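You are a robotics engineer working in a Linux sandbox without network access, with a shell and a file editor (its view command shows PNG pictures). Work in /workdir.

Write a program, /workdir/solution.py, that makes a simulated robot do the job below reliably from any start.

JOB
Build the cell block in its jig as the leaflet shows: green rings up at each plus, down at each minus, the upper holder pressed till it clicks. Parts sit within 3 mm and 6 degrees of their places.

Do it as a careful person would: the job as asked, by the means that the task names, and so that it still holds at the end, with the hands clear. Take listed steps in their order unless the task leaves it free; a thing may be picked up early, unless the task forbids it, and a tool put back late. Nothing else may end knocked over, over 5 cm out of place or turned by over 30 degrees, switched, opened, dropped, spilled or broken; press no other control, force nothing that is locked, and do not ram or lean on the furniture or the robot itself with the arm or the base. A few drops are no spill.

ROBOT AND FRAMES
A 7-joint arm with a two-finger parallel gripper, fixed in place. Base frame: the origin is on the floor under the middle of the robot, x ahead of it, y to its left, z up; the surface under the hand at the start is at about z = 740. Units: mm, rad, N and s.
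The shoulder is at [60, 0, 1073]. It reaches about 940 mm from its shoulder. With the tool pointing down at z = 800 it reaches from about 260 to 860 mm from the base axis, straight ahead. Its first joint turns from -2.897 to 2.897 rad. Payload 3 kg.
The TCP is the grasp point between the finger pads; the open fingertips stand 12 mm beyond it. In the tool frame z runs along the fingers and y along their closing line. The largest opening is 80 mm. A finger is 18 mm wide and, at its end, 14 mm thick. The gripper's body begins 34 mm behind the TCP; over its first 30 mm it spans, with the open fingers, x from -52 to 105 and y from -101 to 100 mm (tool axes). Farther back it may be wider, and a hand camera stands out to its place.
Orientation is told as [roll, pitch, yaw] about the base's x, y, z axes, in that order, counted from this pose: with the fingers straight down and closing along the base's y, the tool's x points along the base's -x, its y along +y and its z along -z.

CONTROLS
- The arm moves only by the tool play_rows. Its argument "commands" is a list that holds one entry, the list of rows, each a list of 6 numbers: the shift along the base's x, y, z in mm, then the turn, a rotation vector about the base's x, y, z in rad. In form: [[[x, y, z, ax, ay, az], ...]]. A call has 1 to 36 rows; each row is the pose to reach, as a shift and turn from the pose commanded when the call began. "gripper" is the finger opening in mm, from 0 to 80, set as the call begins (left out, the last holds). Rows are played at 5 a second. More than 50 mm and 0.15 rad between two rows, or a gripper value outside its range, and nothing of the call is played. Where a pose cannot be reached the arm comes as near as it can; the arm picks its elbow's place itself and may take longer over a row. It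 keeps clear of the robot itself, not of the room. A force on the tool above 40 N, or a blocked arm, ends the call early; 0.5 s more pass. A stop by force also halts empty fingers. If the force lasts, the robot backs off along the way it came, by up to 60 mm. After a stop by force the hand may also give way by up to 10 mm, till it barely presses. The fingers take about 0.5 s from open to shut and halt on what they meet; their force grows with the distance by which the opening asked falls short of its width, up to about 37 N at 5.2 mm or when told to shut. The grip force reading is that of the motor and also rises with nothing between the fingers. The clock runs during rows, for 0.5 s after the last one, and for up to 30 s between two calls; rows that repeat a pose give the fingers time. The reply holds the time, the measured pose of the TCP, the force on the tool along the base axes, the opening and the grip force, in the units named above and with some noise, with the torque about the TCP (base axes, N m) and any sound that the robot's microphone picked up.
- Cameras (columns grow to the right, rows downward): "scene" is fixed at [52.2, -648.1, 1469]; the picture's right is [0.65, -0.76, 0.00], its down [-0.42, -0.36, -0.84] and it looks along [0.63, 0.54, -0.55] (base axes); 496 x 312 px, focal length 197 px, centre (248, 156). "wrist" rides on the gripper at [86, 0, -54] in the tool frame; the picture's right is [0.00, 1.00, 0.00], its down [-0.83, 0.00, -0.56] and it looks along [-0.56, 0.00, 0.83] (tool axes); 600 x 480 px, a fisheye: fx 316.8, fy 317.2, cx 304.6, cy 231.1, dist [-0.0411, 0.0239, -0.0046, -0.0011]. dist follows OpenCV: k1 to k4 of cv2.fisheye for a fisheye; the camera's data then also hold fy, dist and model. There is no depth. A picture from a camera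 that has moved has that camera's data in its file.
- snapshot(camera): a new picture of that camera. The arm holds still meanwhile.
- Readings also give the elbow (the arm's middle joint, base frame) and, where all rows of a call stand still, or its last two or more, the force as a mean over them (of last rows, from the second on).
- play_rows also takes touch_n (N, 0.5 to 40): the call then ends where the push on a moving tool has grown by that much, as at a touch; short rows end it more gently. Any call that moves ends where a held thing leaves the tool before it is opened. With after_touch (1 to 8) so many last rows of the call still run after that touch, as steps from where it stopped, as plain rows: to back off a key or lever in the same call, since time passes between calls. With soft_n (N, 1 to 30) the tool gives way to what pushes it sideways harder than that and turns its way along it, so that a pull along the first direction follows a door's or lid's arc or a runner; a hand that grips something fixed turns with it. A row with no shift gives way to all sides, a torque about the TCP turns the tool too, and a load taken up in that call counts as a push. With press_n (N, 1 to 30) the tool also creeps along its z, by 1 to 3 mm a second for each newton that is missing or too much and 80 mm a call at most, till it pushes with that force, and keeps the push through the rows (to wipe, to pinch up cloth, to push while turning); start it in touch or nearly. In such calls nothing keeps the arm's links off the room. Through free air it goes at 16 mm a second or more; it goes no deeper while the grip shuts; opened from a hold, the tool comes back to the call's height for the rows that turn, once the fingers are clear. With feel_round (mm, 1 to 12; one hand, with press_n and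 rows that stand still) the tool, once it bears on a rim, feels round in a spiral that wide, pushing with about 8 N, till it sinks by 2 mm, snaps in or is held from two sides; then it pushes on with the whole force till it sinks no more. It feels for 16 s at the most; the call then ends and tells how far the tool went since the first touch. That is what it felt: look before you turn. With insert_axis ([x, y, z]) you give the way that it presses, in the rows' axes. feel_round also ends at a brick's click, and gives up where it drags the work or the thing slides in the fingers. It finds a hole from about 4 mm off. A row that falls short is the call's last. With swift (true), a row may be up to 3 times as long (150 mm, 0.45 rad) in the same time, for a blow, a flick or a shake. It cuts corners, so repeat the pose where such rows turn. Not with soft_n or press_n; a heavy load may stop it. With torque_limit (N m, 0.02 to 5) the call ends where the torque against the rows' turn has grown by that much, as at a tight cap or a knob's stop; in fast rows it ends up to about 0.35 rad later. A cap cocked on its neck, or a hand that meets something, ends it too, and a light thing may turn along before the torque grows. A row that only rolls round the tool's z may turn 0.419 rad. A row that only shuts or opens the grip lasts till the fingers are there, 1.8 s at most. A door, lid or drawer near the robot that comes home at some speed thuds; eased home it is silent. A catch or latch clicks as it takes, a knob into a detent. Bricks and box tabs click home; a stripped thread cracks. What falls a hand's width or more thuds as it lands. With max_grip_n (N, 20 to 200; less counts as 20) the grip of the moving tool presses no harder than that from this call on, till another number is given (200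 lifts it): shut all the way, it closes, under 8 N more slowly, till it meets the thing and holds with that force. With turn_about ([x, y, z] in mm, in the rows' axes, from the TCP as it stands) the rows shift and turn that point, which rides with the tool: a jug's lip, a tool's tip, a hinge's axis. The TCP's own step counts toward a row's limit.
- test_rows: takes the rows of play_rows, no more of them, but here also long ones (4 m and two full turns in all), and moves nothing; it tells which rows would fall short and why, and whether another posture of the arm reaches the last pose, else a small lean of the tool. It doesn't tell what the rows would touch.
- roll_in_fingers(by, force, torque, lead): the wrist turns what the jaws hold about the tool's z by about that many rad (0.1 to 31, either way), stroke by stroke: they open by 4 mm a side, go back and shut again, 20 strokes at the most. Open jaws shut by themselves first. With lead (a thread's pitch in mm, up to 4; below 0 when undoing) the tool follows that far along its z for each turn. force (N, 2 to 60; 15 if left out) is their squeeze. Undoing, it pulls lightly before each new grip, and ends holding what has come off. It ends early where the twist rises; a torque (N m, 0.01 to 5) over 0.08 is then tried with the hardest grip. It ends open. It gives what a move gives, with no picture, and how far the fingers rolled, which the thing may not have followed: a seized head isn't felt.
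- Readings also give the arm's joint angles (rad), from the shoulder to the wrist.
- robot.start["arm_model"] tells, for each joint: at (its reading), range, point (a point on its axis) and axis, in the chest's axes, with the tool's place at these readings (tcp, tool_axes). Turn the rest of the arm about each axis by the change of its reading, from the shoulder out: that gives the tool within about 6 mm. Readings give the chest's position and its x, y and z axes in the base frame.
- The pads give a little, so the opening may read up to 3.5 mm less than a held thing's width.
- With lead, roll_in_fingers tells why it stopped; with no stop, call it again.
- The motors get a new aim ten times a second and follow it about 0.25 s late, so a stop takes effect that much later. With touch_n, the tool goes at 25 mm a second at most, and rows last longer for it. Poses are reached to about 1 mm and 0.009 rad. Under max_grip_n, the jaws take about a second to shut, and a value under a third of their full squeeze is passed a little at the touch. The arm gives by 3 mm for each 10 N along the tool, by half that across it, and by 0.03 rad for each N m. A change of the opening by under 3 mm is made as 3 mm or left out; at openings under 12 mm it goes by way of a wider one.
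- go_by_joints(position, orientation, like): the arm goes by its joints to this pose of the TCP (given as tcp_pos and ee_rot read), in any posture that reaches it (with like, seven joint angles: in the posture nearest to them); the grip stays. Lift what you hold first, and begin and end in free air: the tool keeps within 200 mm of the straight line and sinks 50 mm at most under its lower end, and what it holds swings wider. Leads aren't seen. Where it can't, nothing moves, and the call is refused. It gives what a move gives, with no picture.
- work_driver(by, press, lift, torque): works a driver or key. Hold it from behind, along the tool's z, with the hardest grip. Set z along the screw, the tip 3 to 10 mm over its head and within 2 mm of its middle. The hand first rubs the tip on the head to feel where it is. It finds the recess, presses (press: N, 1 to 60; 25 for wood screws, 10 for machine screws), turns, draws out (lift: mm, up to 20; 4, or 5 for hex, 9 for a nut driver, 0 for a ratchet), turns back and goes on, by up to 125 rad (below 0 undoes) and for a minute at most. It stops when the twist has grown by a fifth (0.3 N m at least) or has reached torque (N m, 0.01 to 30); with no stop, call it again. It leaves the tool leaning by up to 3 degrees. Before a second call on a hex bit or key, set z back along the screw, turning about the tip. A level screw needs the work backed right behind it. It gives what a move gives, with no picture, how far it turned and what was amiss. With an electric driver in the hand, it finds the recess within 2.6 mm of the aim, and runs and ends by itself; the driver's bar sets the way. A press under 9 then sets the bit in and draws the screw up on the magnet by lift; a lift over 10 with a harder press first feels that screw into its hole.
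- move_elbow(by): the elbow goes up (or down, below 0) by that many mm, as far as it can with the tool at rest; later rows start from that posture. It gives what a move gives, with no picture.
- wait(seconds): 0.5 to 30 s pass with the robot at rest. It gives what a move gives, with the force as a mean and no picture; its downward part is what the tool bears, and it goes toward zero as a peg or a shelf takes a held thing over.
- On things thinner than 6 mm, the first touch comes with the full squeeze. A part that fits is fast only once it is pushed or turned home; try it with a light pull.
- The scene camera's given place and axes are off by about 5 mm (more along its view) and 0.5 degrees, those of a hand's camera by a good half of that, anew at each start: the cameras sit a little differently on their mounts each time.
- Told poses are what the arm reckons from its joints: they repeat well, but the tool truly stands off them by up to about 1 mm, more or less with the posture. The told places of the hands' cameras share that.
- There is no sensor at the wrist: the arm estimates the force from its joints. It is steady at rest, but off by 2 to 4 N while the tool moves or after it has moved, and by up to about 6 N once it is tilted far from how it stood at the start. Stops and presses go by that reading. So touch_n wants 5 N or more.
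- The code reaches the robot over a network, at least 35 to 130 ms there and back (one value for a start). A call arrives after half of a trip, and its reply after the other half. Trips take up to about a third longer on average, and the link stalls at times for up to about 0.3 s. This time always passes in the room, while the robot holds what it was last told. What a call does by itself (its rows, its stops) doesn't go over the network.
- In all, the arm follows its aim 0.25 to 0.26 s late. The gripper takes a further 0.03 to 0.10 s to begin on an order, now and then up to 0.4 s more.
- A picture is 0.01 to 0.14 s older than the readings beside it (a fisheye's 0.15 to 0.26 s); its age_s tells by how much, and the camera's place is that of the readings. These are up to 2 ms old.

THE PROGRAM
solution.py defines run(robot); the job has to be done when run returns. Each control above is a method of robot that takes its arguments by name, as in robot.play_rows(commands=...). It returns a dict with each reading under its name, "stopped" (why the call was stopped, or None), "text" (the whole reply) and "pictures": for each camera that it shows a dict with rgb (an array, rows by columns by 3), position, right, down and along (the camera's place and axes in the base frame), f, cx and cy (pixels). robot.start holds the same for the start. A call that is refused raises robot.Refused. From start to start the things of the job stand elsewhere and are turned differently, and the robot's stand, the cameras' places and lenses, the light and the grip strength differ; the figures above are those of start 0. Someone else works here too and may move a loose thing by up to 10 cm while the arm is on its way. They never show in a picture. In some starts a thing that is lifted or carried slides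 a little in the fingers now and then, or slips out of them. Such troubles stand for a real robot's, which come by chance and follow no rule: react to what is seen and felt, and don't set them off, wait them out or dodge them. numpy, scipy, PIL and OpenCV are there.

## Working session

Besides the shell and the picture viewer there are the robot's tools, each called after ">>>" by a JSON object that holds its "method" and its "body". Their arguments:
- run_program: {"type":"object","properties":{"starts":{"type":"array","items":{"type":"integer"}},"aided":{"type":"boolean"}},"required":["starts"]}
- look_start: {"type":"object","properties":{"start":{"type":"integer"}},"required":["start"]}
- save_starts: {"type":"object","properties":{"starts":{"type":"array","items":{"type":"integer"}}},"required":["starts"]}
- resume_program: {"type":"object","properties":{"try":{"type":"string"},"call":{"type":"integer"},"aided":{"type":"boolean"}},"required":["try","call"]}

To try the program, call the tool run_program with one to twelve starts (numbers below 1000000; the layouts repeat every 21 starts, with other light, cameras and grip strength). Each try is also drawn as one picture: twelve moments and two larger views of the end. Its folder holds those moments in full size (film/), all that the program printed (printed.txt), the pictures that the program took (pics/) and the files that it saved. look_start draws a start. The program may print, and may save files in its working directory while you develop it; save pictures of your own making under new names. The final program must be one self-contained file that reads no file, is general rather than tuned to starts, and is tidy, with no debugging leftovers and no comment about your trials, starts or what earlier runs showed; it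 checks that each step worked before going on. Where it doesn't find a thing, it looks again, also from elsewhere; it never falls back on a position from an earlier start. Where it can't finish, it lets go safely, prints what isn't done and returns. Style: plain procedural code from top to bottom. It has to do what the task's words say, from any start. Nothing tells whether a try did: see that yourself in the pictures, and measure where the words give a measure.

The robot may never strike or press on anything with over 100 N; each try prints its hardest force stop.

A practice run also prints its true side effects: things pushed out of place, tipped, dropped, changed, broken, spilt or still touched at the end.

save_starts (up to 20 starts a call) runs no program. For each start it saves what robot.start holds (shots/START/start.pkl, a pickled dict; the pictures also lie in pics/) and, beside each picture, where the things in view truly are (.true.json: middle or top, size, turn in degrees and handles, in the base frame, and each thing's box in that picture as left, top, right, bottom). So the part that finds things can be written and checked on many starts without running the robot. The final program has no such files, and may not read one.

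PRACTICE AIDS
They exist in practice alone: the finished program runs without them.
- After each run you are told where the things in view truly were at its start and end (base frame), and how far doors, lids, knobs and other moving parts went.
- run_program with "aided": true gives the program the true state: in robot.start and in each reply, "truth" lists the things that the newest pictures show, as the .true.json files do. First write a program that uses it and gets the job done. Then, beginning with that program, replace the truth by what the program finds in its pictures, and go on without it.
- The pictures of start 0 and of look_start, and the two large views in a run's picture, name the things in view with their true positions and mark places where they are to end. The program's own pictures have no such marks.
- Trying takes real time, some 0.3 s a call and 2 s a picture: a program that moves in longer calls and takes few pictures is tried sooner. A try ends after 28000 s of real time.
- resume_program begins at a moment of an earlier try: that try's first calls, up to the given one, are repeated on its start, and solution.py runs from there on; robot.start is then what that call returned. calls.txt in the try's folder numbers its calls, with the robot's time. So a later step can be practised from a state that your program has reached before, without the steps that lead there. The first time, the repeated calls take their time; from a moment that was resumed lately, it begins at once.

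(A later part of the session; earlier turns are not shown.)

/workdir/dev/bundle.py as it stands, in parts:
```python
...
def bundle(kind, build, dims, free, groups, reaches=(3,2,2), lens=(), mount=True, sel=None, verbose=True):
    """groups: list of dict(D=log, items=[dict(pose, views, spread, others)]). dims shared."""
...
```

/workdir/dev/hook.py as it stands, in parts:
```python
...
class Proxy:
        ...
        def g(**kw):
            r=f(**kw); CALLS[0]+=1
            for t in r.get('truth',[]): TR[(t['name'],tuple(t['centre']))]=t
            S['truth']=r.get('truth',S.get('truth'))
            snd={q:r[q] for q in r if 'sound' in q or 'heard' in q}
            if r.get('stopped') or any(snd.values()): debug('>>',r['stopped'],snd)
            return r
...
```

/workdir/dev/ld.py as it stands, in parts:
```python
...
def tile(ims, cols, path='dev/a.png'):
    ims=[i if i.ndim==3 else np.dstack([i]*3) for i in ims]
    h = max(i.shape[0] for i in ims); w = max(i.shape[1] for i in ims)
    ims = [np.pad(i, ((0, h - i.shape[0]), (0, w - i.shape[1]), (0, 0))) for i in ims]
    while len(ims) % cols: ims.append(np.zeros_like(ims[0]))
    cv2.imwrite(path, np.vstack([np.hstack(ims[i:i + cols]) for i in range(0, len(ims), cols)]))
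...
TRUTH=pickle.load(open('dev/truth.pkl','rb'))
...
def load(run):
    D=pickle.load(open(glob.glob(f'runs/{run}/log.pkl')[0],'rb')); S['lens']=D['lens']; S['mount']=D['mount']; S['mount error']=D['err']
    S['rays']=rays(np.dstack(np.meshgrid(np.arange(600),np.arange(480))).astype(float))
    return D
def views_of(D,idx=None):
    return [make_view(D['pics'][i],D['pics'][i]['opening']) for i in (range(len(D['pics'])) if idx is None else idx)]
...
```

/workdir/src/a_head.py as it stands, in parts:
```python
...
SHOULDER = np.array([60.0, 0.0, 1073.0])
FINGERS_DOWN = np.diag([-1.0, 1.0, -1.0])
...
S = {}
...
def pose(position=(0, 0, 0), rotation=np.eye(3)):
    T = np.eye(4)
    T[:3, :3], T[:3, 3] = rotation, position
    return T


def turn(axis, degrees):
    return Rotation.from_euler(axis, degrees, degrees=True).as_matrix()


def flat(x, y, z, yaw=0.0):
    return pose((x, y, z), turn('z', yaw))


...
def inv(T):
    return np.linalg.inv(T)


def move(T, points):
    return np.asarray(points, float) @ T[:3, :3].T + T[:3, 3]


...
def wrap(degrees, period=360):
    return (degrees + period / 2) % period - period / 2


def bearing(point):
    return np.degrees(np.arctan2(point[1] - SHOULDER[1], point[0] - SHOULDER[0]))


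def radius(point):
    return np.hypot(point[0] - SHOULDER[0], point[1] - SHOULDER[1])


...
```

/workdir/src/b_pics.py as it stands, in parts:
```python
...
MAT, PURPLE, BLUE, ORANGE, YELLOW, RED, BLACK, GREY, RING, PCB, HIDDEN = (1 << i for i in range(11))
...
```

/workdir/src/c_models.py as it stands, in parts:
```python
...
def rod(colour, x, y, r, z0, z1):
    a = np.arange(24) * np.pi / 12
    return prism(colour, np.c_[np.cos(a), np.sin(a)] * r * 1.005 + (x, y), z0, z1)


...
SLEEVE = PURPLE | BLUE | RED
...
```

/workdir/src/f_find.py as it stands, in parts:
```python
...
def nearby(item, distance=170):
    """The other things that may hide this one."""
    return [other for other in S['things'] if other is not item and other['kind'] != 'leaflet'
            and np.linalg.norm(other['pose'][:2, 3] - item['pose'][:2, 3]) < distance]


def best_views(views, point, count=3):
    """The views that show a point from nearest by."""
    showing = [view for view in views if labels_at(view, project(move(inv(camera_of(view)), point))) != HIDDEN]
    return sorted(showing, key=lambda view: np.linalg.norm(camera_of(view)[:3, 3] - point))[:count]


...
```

```bash
cd /workdir; cat > dev/t19.py <<'E'
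exec(open('/workdir/dev/ld.py').read())
def left(T):
    z = T[:3, 2]; wrist = T[:3, 3] - 207 * z - SHOULDER; along = wrist @ z
    return 719 - np.hypot(along, np.linalg.norm(wrist - along * z) - 88)
for s in sorted(TRUTH):
    b=[t for t in TRUTH[s] if 'board' in t['name']][0]; c=np.array(b['centre']); yaw=bearing(c)+wrap(b['yaw']-bearing(c),180)
    sg=np.sign(wrap(yaw-bearing(c)))
    row=[]
    for x in (0,-35,-65):
        p=move(flat(c[0],c[1],0,yaw),(x,0,812))
        row.append([int(left(pose(p,turn('z',yaw)@turn('y',-t)@FINGERS_DOWN))) for t in (0,20,35,50)])
    p=move(flat(c[0],c[1],0,yaw),(-65,0,812))
    row.append([int(left(pose(p,turn('z',yaw-sg*15)@turn('y',-t)@FINGERS_DOWN))) for t in (20,35,50)])
    row.append([int(left(pose(p,turn('z',yaw)@turn('x',-sg*10)@turn('y',-t)@FINGERS_DOWN))) for t in (0,20,35,50)])
    print(s,f"{radius(c):.0f}/{wrap(yaw-bearing(c)):.0f}",row)
E
python dev/t19.py
```

```text
0 885/-58 [[-79, -48, -32, -23], [-61, -32, -17, -10], [-47, -19, -6, 0], [-6, 15, 27], [-18, 5, 15, 16]]
1 759/-34 [[46, 96, 120, 133], [74, 123, 147, 159], [98, 146, 169, 181], [154, 179, 190], [118, 162, 180, 188]]
2 904/-64 [[-98, -72, -60, -54], [-84, -60, -49, -45], [-72, -51, -41, -38], [-36, -17, -6], [-41, -23, -18, -19]]
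3 772/-41 [[33, 79, 102, 114], [59, 103, 125, 137], [81, 124, 145, 156], [133, 158, 170], [103, 142, 159, 166]]
4 852/-68 [[-46, -25, -16, -12], [-34, -15, -7, -6], [-24, -8, -1, -1], [7, 23, 31], [6, 20, 22, 17]]
5 827/-19 [[-22, 34, 62, 75], [10, 67, 94, 106], [38, 94, 121, 133], [98, 125, 134], [49, 103, 127, 134]]
6 783/-62 [[22, 49, 61, 67], [37, 62, 73, 77], [49, 72, 81, 84], [86, 105, 114], [79, 99, 104, 102]]
7 747/89 [[57, 54, 47, 35], [57, 51, 41, 28], [56, 47, 35, 20], [65, 65, 60], [88, 78, 63, 42]]
8 821/-65 [[-16, 8, 20, 25], [-1, 20, 30, 34], [9, 29, 38, 40], [44, 62, 71], [40, 57, 61, 59]]
9 858/-17 [[-53, 5, 33, 46], [-19, 38, 66, 78], [8, 66, 93, 105], [68, 97, 105], [18, 73, 98, 105]]
10 837/-41 [[-31, 14, 37, 51], [-5, 38, 61, 74], [16, 59, 81, 93], [68, 94, 108], [38, 78, 95, 103]]
11 899/-39 [[-93, -45, -21, -6], [-66, -20, 3, 17], [-44, 1, 24, 38], [10, 37, 51], [-22, 19, 38, 47]]
12 811/-71 [[-6, 11, 18, 19], [4, 19, 24, 23], [12, 24, 28, 26], [40, 54, 61], [43, 54, 53, 46]]
13 771/-62 [[33, 60, 72, 78], [48, 73, 84, 88], [61, 83, 92, 95], [97, 115, 125], [91, 110, 115, 113]]
14 864/-34 [[-59, -8, 17, 31], [-30, 18, 44, 58], [-6, 42, 66, 80], [49, 77, 89], [12, 58, 78, 87]]
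15 792/-78 [[12, 23, 25, 21], [19, 27, 27, 22], [23, 29, 27, 20], [45, 55, 58], [56, 59, 53, 41]]
16 843/-36 [[-37, 12, 37, 51], [-9, 39, 63, 77], [14, 61, 85, 98], [69, 96, 109], [34, 78, 97, 106]]
17 860/-62 [[-54, -27, -13, -7], [-39, -13, -1, 3], [-26, -3, 7, 11], [11, 30, 41], [3, 23, 30, 29]]
18 863/-37 [[-57, -8, 16, 30], [-29, 17, 42, 55], [-6, 39, 63, 76], [48, 75, 88], [14, 57, 76, 85]]
19 847/-53 [[-41, -5, 13, 23], [-21, 13, 30, 40], [-4, 28, 44, 53], [40, 63, 76], [23, 52, 64, 67]]
```

```bash
cd /workdir; cat > dev/t20.py <<'E'
exec(open('/workdir/dev/ld.py').read())
D=load('010_start0'); 
ims=[]
for i in (20,24,44,52):
    v=views_of(D,[i])[0]
    im=(255*np.clip(v['rgb'][190:410,250:350,::-1]/255.,0,1)**.7).astype(np.uint8)
    ims.append(cv2.resize(im,None,fx=4,fy=4,interpolation=cv2.INTER_CUBIC))
tile(ims,4)
E
python dev/t20.py; cat dev/t16.py
```

```text
exec(open('/workdir/dev/ld.py').read())
D=load('010_start0'); ims=[]
for i in (20,36,40,48,56,39):
    v=views_of(D,[i])[0]; S['things']=D['pics'][i]['things']
    H=[t for t in S['things'] if 'hold' in t and 'placed' not in t]
    if H:
        it=H[0]; it['pose']=v['tool']@it['hold']['grip']; its=[it,known('lower holder')[0]]
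    else: its=[min(known('cell'),key=lambda c:np.linalg.norm(c['pose'][:3,3]-v['tool'][:3,3]))]
    ims.append(overlay(v,its,known('cell',True),sc=1.5,crop=(90,40,510,460)))
tile(ims,3)
```

View /workdir/dev/a.png

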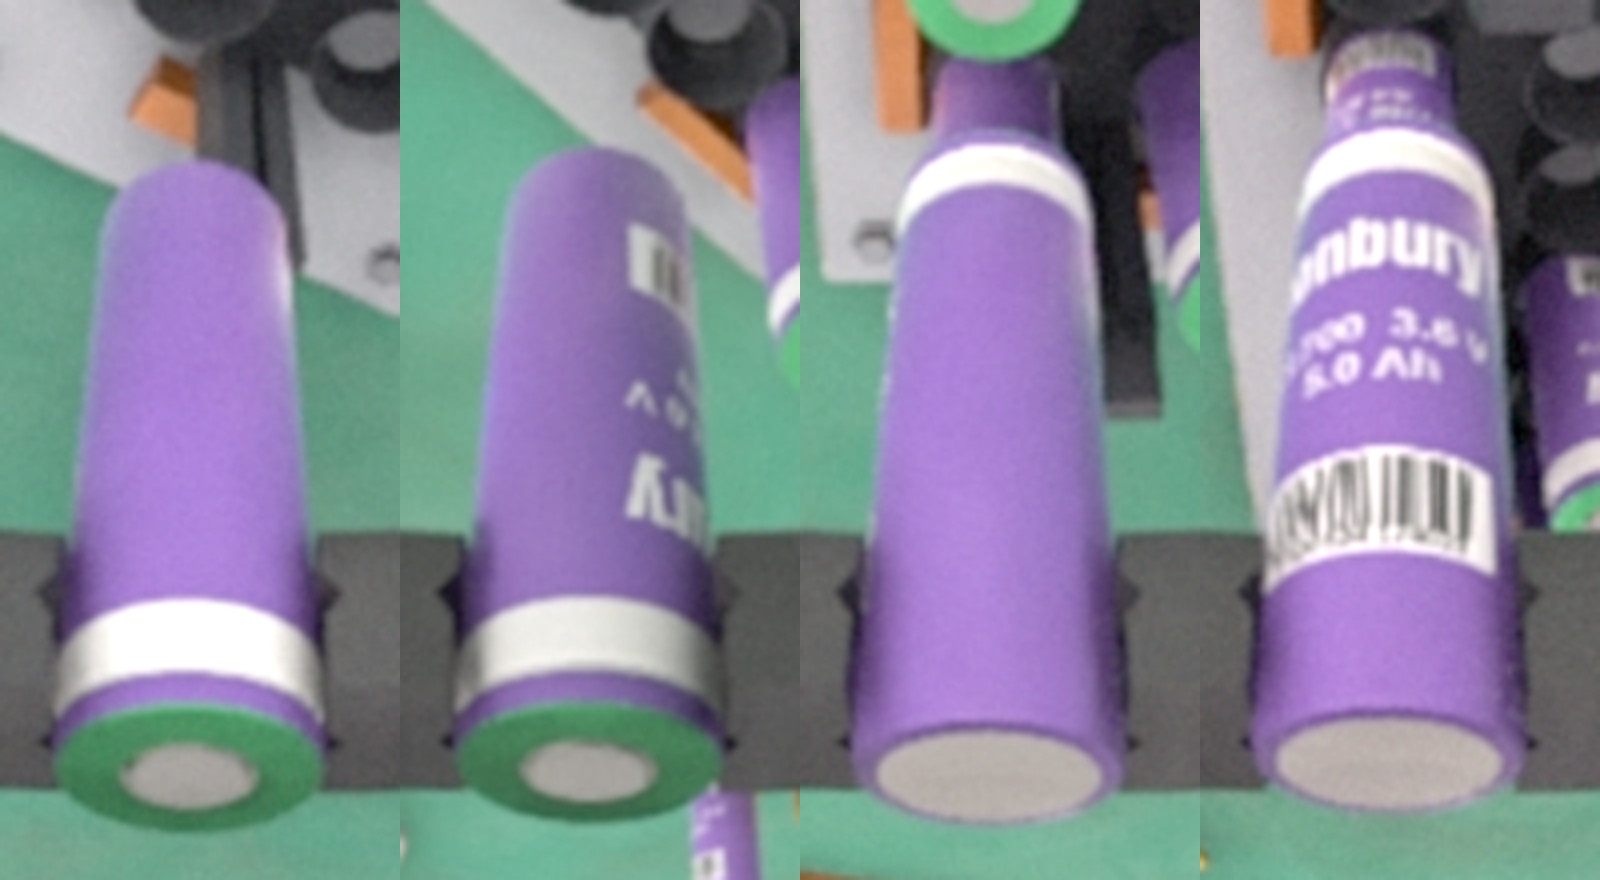

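```bash
cd /workdir; cat > dev/t21.py <<'E'
exec(open('/workdir/dev/ld.py').read()); exec(open('/workdir/dev/bundle.py').read())
def cell(q): return [rod(SLEEVE,0,0,q['r'],-q['lo'],q['b0']),rod(GREY,0,0,q['rb'],q['b0'],q['b1']),rod(SLEEVE,0,0,q['rb'],q['b1'],34.8),rod(GREY,0,0,q['d'],-q['lo']-.2,-q['lo']),rod(RING,0,0,q['ring'],34.8,34.9),rod(GREY,0,0,q['bt'],34.9,35)]
d=dict(r=10.5,rb=10.5,lo=34.8,b0=25.5,b1=31.5,d=8.5,ring=10.2,bt=4.7)
G=[];H=[]
for run in ('010_start0','010_start16'):
    D=load(run); items=[]
    for i,p in enumerate(D['pics']):
        held=[t for t in p['things'] if 'hold' in t and 'placed' not in t and t['kind']=='cell']
        if held:
            it=held[0]; S['things']=p['things']; V=views_of(D,[i-2,i-1,i]); oth=nearby(it)
            # in-hand view expressed in the frame of the pick
            items.append(dict(pose=it['pose'],views=V[:2],spread=[2,2,2,.1,.1,.01],others=oth))
            items.append(dict(pose=V[2]['tool']@it['hold']['grip'],views=V[2:],spread=[2,2,2,.3,.3,.01],others=[t for t in p['things'] if 'placed' in t]))
            H.append((D,it,V,i))
    G.append(dict(D=D,items=items))
d,r,I,use=bundle('cell',cell,d,list(d),G,mount=False,reaches=(4,3,2,2))
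for k in range(6): print(k,(I[:,2]==k).sum(),np.median(abs(r[I[:,2]==k])))
its=[it for g in G for it in g['items']]
for (D,it,V,i),a,b in zip(H,its[::2],its[1::2]):
    g0=it['hold']['grip']@inv(it['pose'])@a['pose']; g1=inv(V[2]['tool'])@b['pose']
    print(i,int(round(it['pose'][2,2])),'pick z',a['pose'][2,3].round(2),'grip',g0[:3,3],'in hand',g1[:3,3]-g0[:3,3])
E
python dev/t21.py
```

```text
n 3234 mad 0.218 {'r': 10.38, 'rb': 10.6, 'lo': 35.11, 'b0': 25.32, 'b1': 31.96, 'd': 8.32, 'ring': 9.88, 'bt': 5.11}
0 1173 0.22645957616348567
1 325 0.16880122444401782
2 85 0.2102701932089607
3 279 0.24730817195478266
4 525 0.48870591638109095
5 847 0.14606936003290363
20 1 pick z 774.37 grip [-0.9  -0.18 26.52] in hand [ 0.27  0.51 -0.07]
21 1 pick z 788.03 grip [-0.4   0.05 25.43] in hand [1.65 0.97 0.95]
24 1 pick z 774.88 grip [ 0.16  0.28 27.12] in hand [-0.21  0.12  0.09]
25 1 pick z 786.85 grip [ 1.55  1.69 26.99] in hand [-1.85 -1.39 -1.14]
28 1 pick z 780.76 grip [-0.46  0.06 26.73] in hand [-0.32  0.58 -0.02]
29 1 pick z 787.04 grip [ 0.45  2.84 26.13] in hand [-1.33 -2.45 -0.7 ]
32 1 pick z 774.94 grip [-0.29  0.42 26.77] in hand [ 0.24 -0.09  0.11]
33 1 pick z 786.49 grip [ 0.69  1.6  26.86] in hand [-1.27 -0.21 -1.75]
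36 1 pick z 774.96 grip [ 0.01 -0.55 26.13] in hand [-0.2   0.88  0.4 ]
37 1 pick z 787.14 grip [ 0.31 -0.21 25.64] in hand [-0.61  0.85 -0.55]
40 1 pick z 780.49 grip [ 6.78 -0.94 25.62] in hand [-0.63  1.05  0.11]
41 1 pick z 787.33 grip [ 6.52  0.2  25.44] in hand [-0.64  0.32 -0.91]
44 -1 pick z 780.85 grip [-0.05 -0.45 26.6 ] in hand [ 2.22  0.98 -1.67]
45 -1 pick z 788.89 grip [-1.75 -0.04 23.56] in hand [4.85 0.92 2.78]
48 -1 pick z 780.6 grip [-0.77  0.1  27.05] in hand [ 2.28  0.51 -1.41]
49 -1 pick z 785.24 grip [ 2.72 -1.07 26.49] in hand [ 0.16  1.72 -0.6 ]
52 -1 pick z 780.49 grip [ 0.58 -0.79 27.75] in hand [-0.35  0.77 -0.52]
53 -1 pick z 786.23 grip [ 4.02 -0.46 26.03] in hand [ 1.07  1.08 -0.11]
56 -1 pick z 779.95 grip [-0.43 -0.08 38.65] in hand [-0.88  0.51  0.05]
57 -1 pick z 785.67 grip [ 2.53  1.02 36.08] in hand [ 1.53 -0.75  0.25]
20 1 pick z 775.05 grip [-0.81 -0.38 26.74] in hand [0.08 1.34 0.67]
21 1 pick z 787.58 grip [-0.09  0.96 26.7 ] in hand [ 2.1  -0.11  1.2 ]
24 1 pick z 774.58 grip [ 0.15  0.22 26.52] in hand [0.56 0.77 0.32]
25 1 pick z 786.4 grip [ 2.92  1.69 26.91] in hand [-1.93 -1.39 -0.67]
28 1 pick z 774.74 grip [-0.51  0.36 26.76] in hand [0.26 0.63 0.57]
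29 1 pick z 785.7 grip [ 2.28  2.34 28.37] in hand [ 0.85 -1.45 -0.4 ]
32 1 pick z 774.52 grip [-0.39 -0.58 26.88] in hand [0.55 1.45 0.43]
33 1 pick z 787.4 grip [-0.01  1.19 26.37] in hand [2.03 0.42 1.37]
36 1 pick z 774.18 grip [ 2.67 -0.78 27.19] in hand [0.19 1.82 0.01]
37 1 pick z 787.69 grip [ 3.54  1.83 26.46] in hand [-0.42  0.33 -0.79]
```

```bash
cd /workdir; python - <<'E'
import pickle
T=pickle.load(open('dev/truth.pkl','rb'))
for s in T: 
    c=[t['tilt'] for t in T[s] if 'cell' in t['name']]; print(s,sorted(c),end=' | ')
print(set(t['name'] for s in T for t in T[s]))
E
cat > dev/t22.py <<'E'
exec(open('/workdir/dev/ld.py').read())
ims=[]
for run in ('009_start0','009_start2','009_start16'):
    D=load(run); V=views_of(D); b=[t for t in D['truth'] if 'board' in t['name']][0]
    for v in best_views(V,np.array(b['centre']),2): ims.append(np.clip(v['rgb'][:,:,::-1],0,255).astype(np.uint8))
tile(ims[0::2]+ims[1::2],3)
E
python dev/t22.py
```

```text
0 [0, 0, 0, 0, 0, 0, 180, 180, 180, 180, 180, 180] | 1 [0, 0, 0, 0, 0, 0, 180, 180, 180, 180, 180, 180] | 2 [0, 0, 0, 0, 0, 0, 180, 180, 180, 180, 180, 180] | 3 [0, 0, 0, 0, 0, 0, 180, 180, 180, 180, 180, 180] | 4 [0, 0, 0, 0, 0, 0, 180, 180, 180, 180, 180, 180] | 5 [0, 0, 0, 0, 0, 0, 180, 180, 180, 180, 180, 180] | 6 [0, 0, 0, 0, 0, 0, 180, 180, 180, 180, 180, 180] | 7 [0, 0, 0, 0, 0, 0, 180, 180, 180, 180, 180, 180] | 8 [0, 0, 0, 0, 0, 0, 180, 180, 180, 180, 180, 180] | 9 [0, 0, 0, 0, 0, 0, 180, 180, 180, 180, 180, 180] | 10 [0, 0, 0, 0, 0, 0, 180, 180, 180, 180, 180, 180] | 11 [0, 0, 0, 0, 0, 0, 180, 180, 180, 180, 180, 180] | 12 [0, 0, 0, 0, 0, 0, 180, 180, 180, 180, 180, 180] | 13 [0, 0, 0, 0, 0, 90, 180, 180, 180, 180, 180, 180] | 14 [0, 0, 0, 0, 0, 0, 180, 180, 180, 180, 180, 180] | 15 [0, 0, 0, 0, 0, 0,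 180, 180, 180, 180, 180, 180] | 16 [0, 0, 0, 0, 0, 0, 180, 180, 180, 180, 180, 180] | 17 [0, 0, 0, 0, 0, 0, 180, 180, 180, 180, 180, 180] | 18 [0, 0, 0, 0, 0, 0, 180, 180, 180, 180, 180, 180] | 19 [0, 0, 0, 0, 0, 0, 180, 180, 180, 180, 180, 180] | {'tabbed nickel plate', 'green sensing board', 'banded cell', 'black lower holder'}
```

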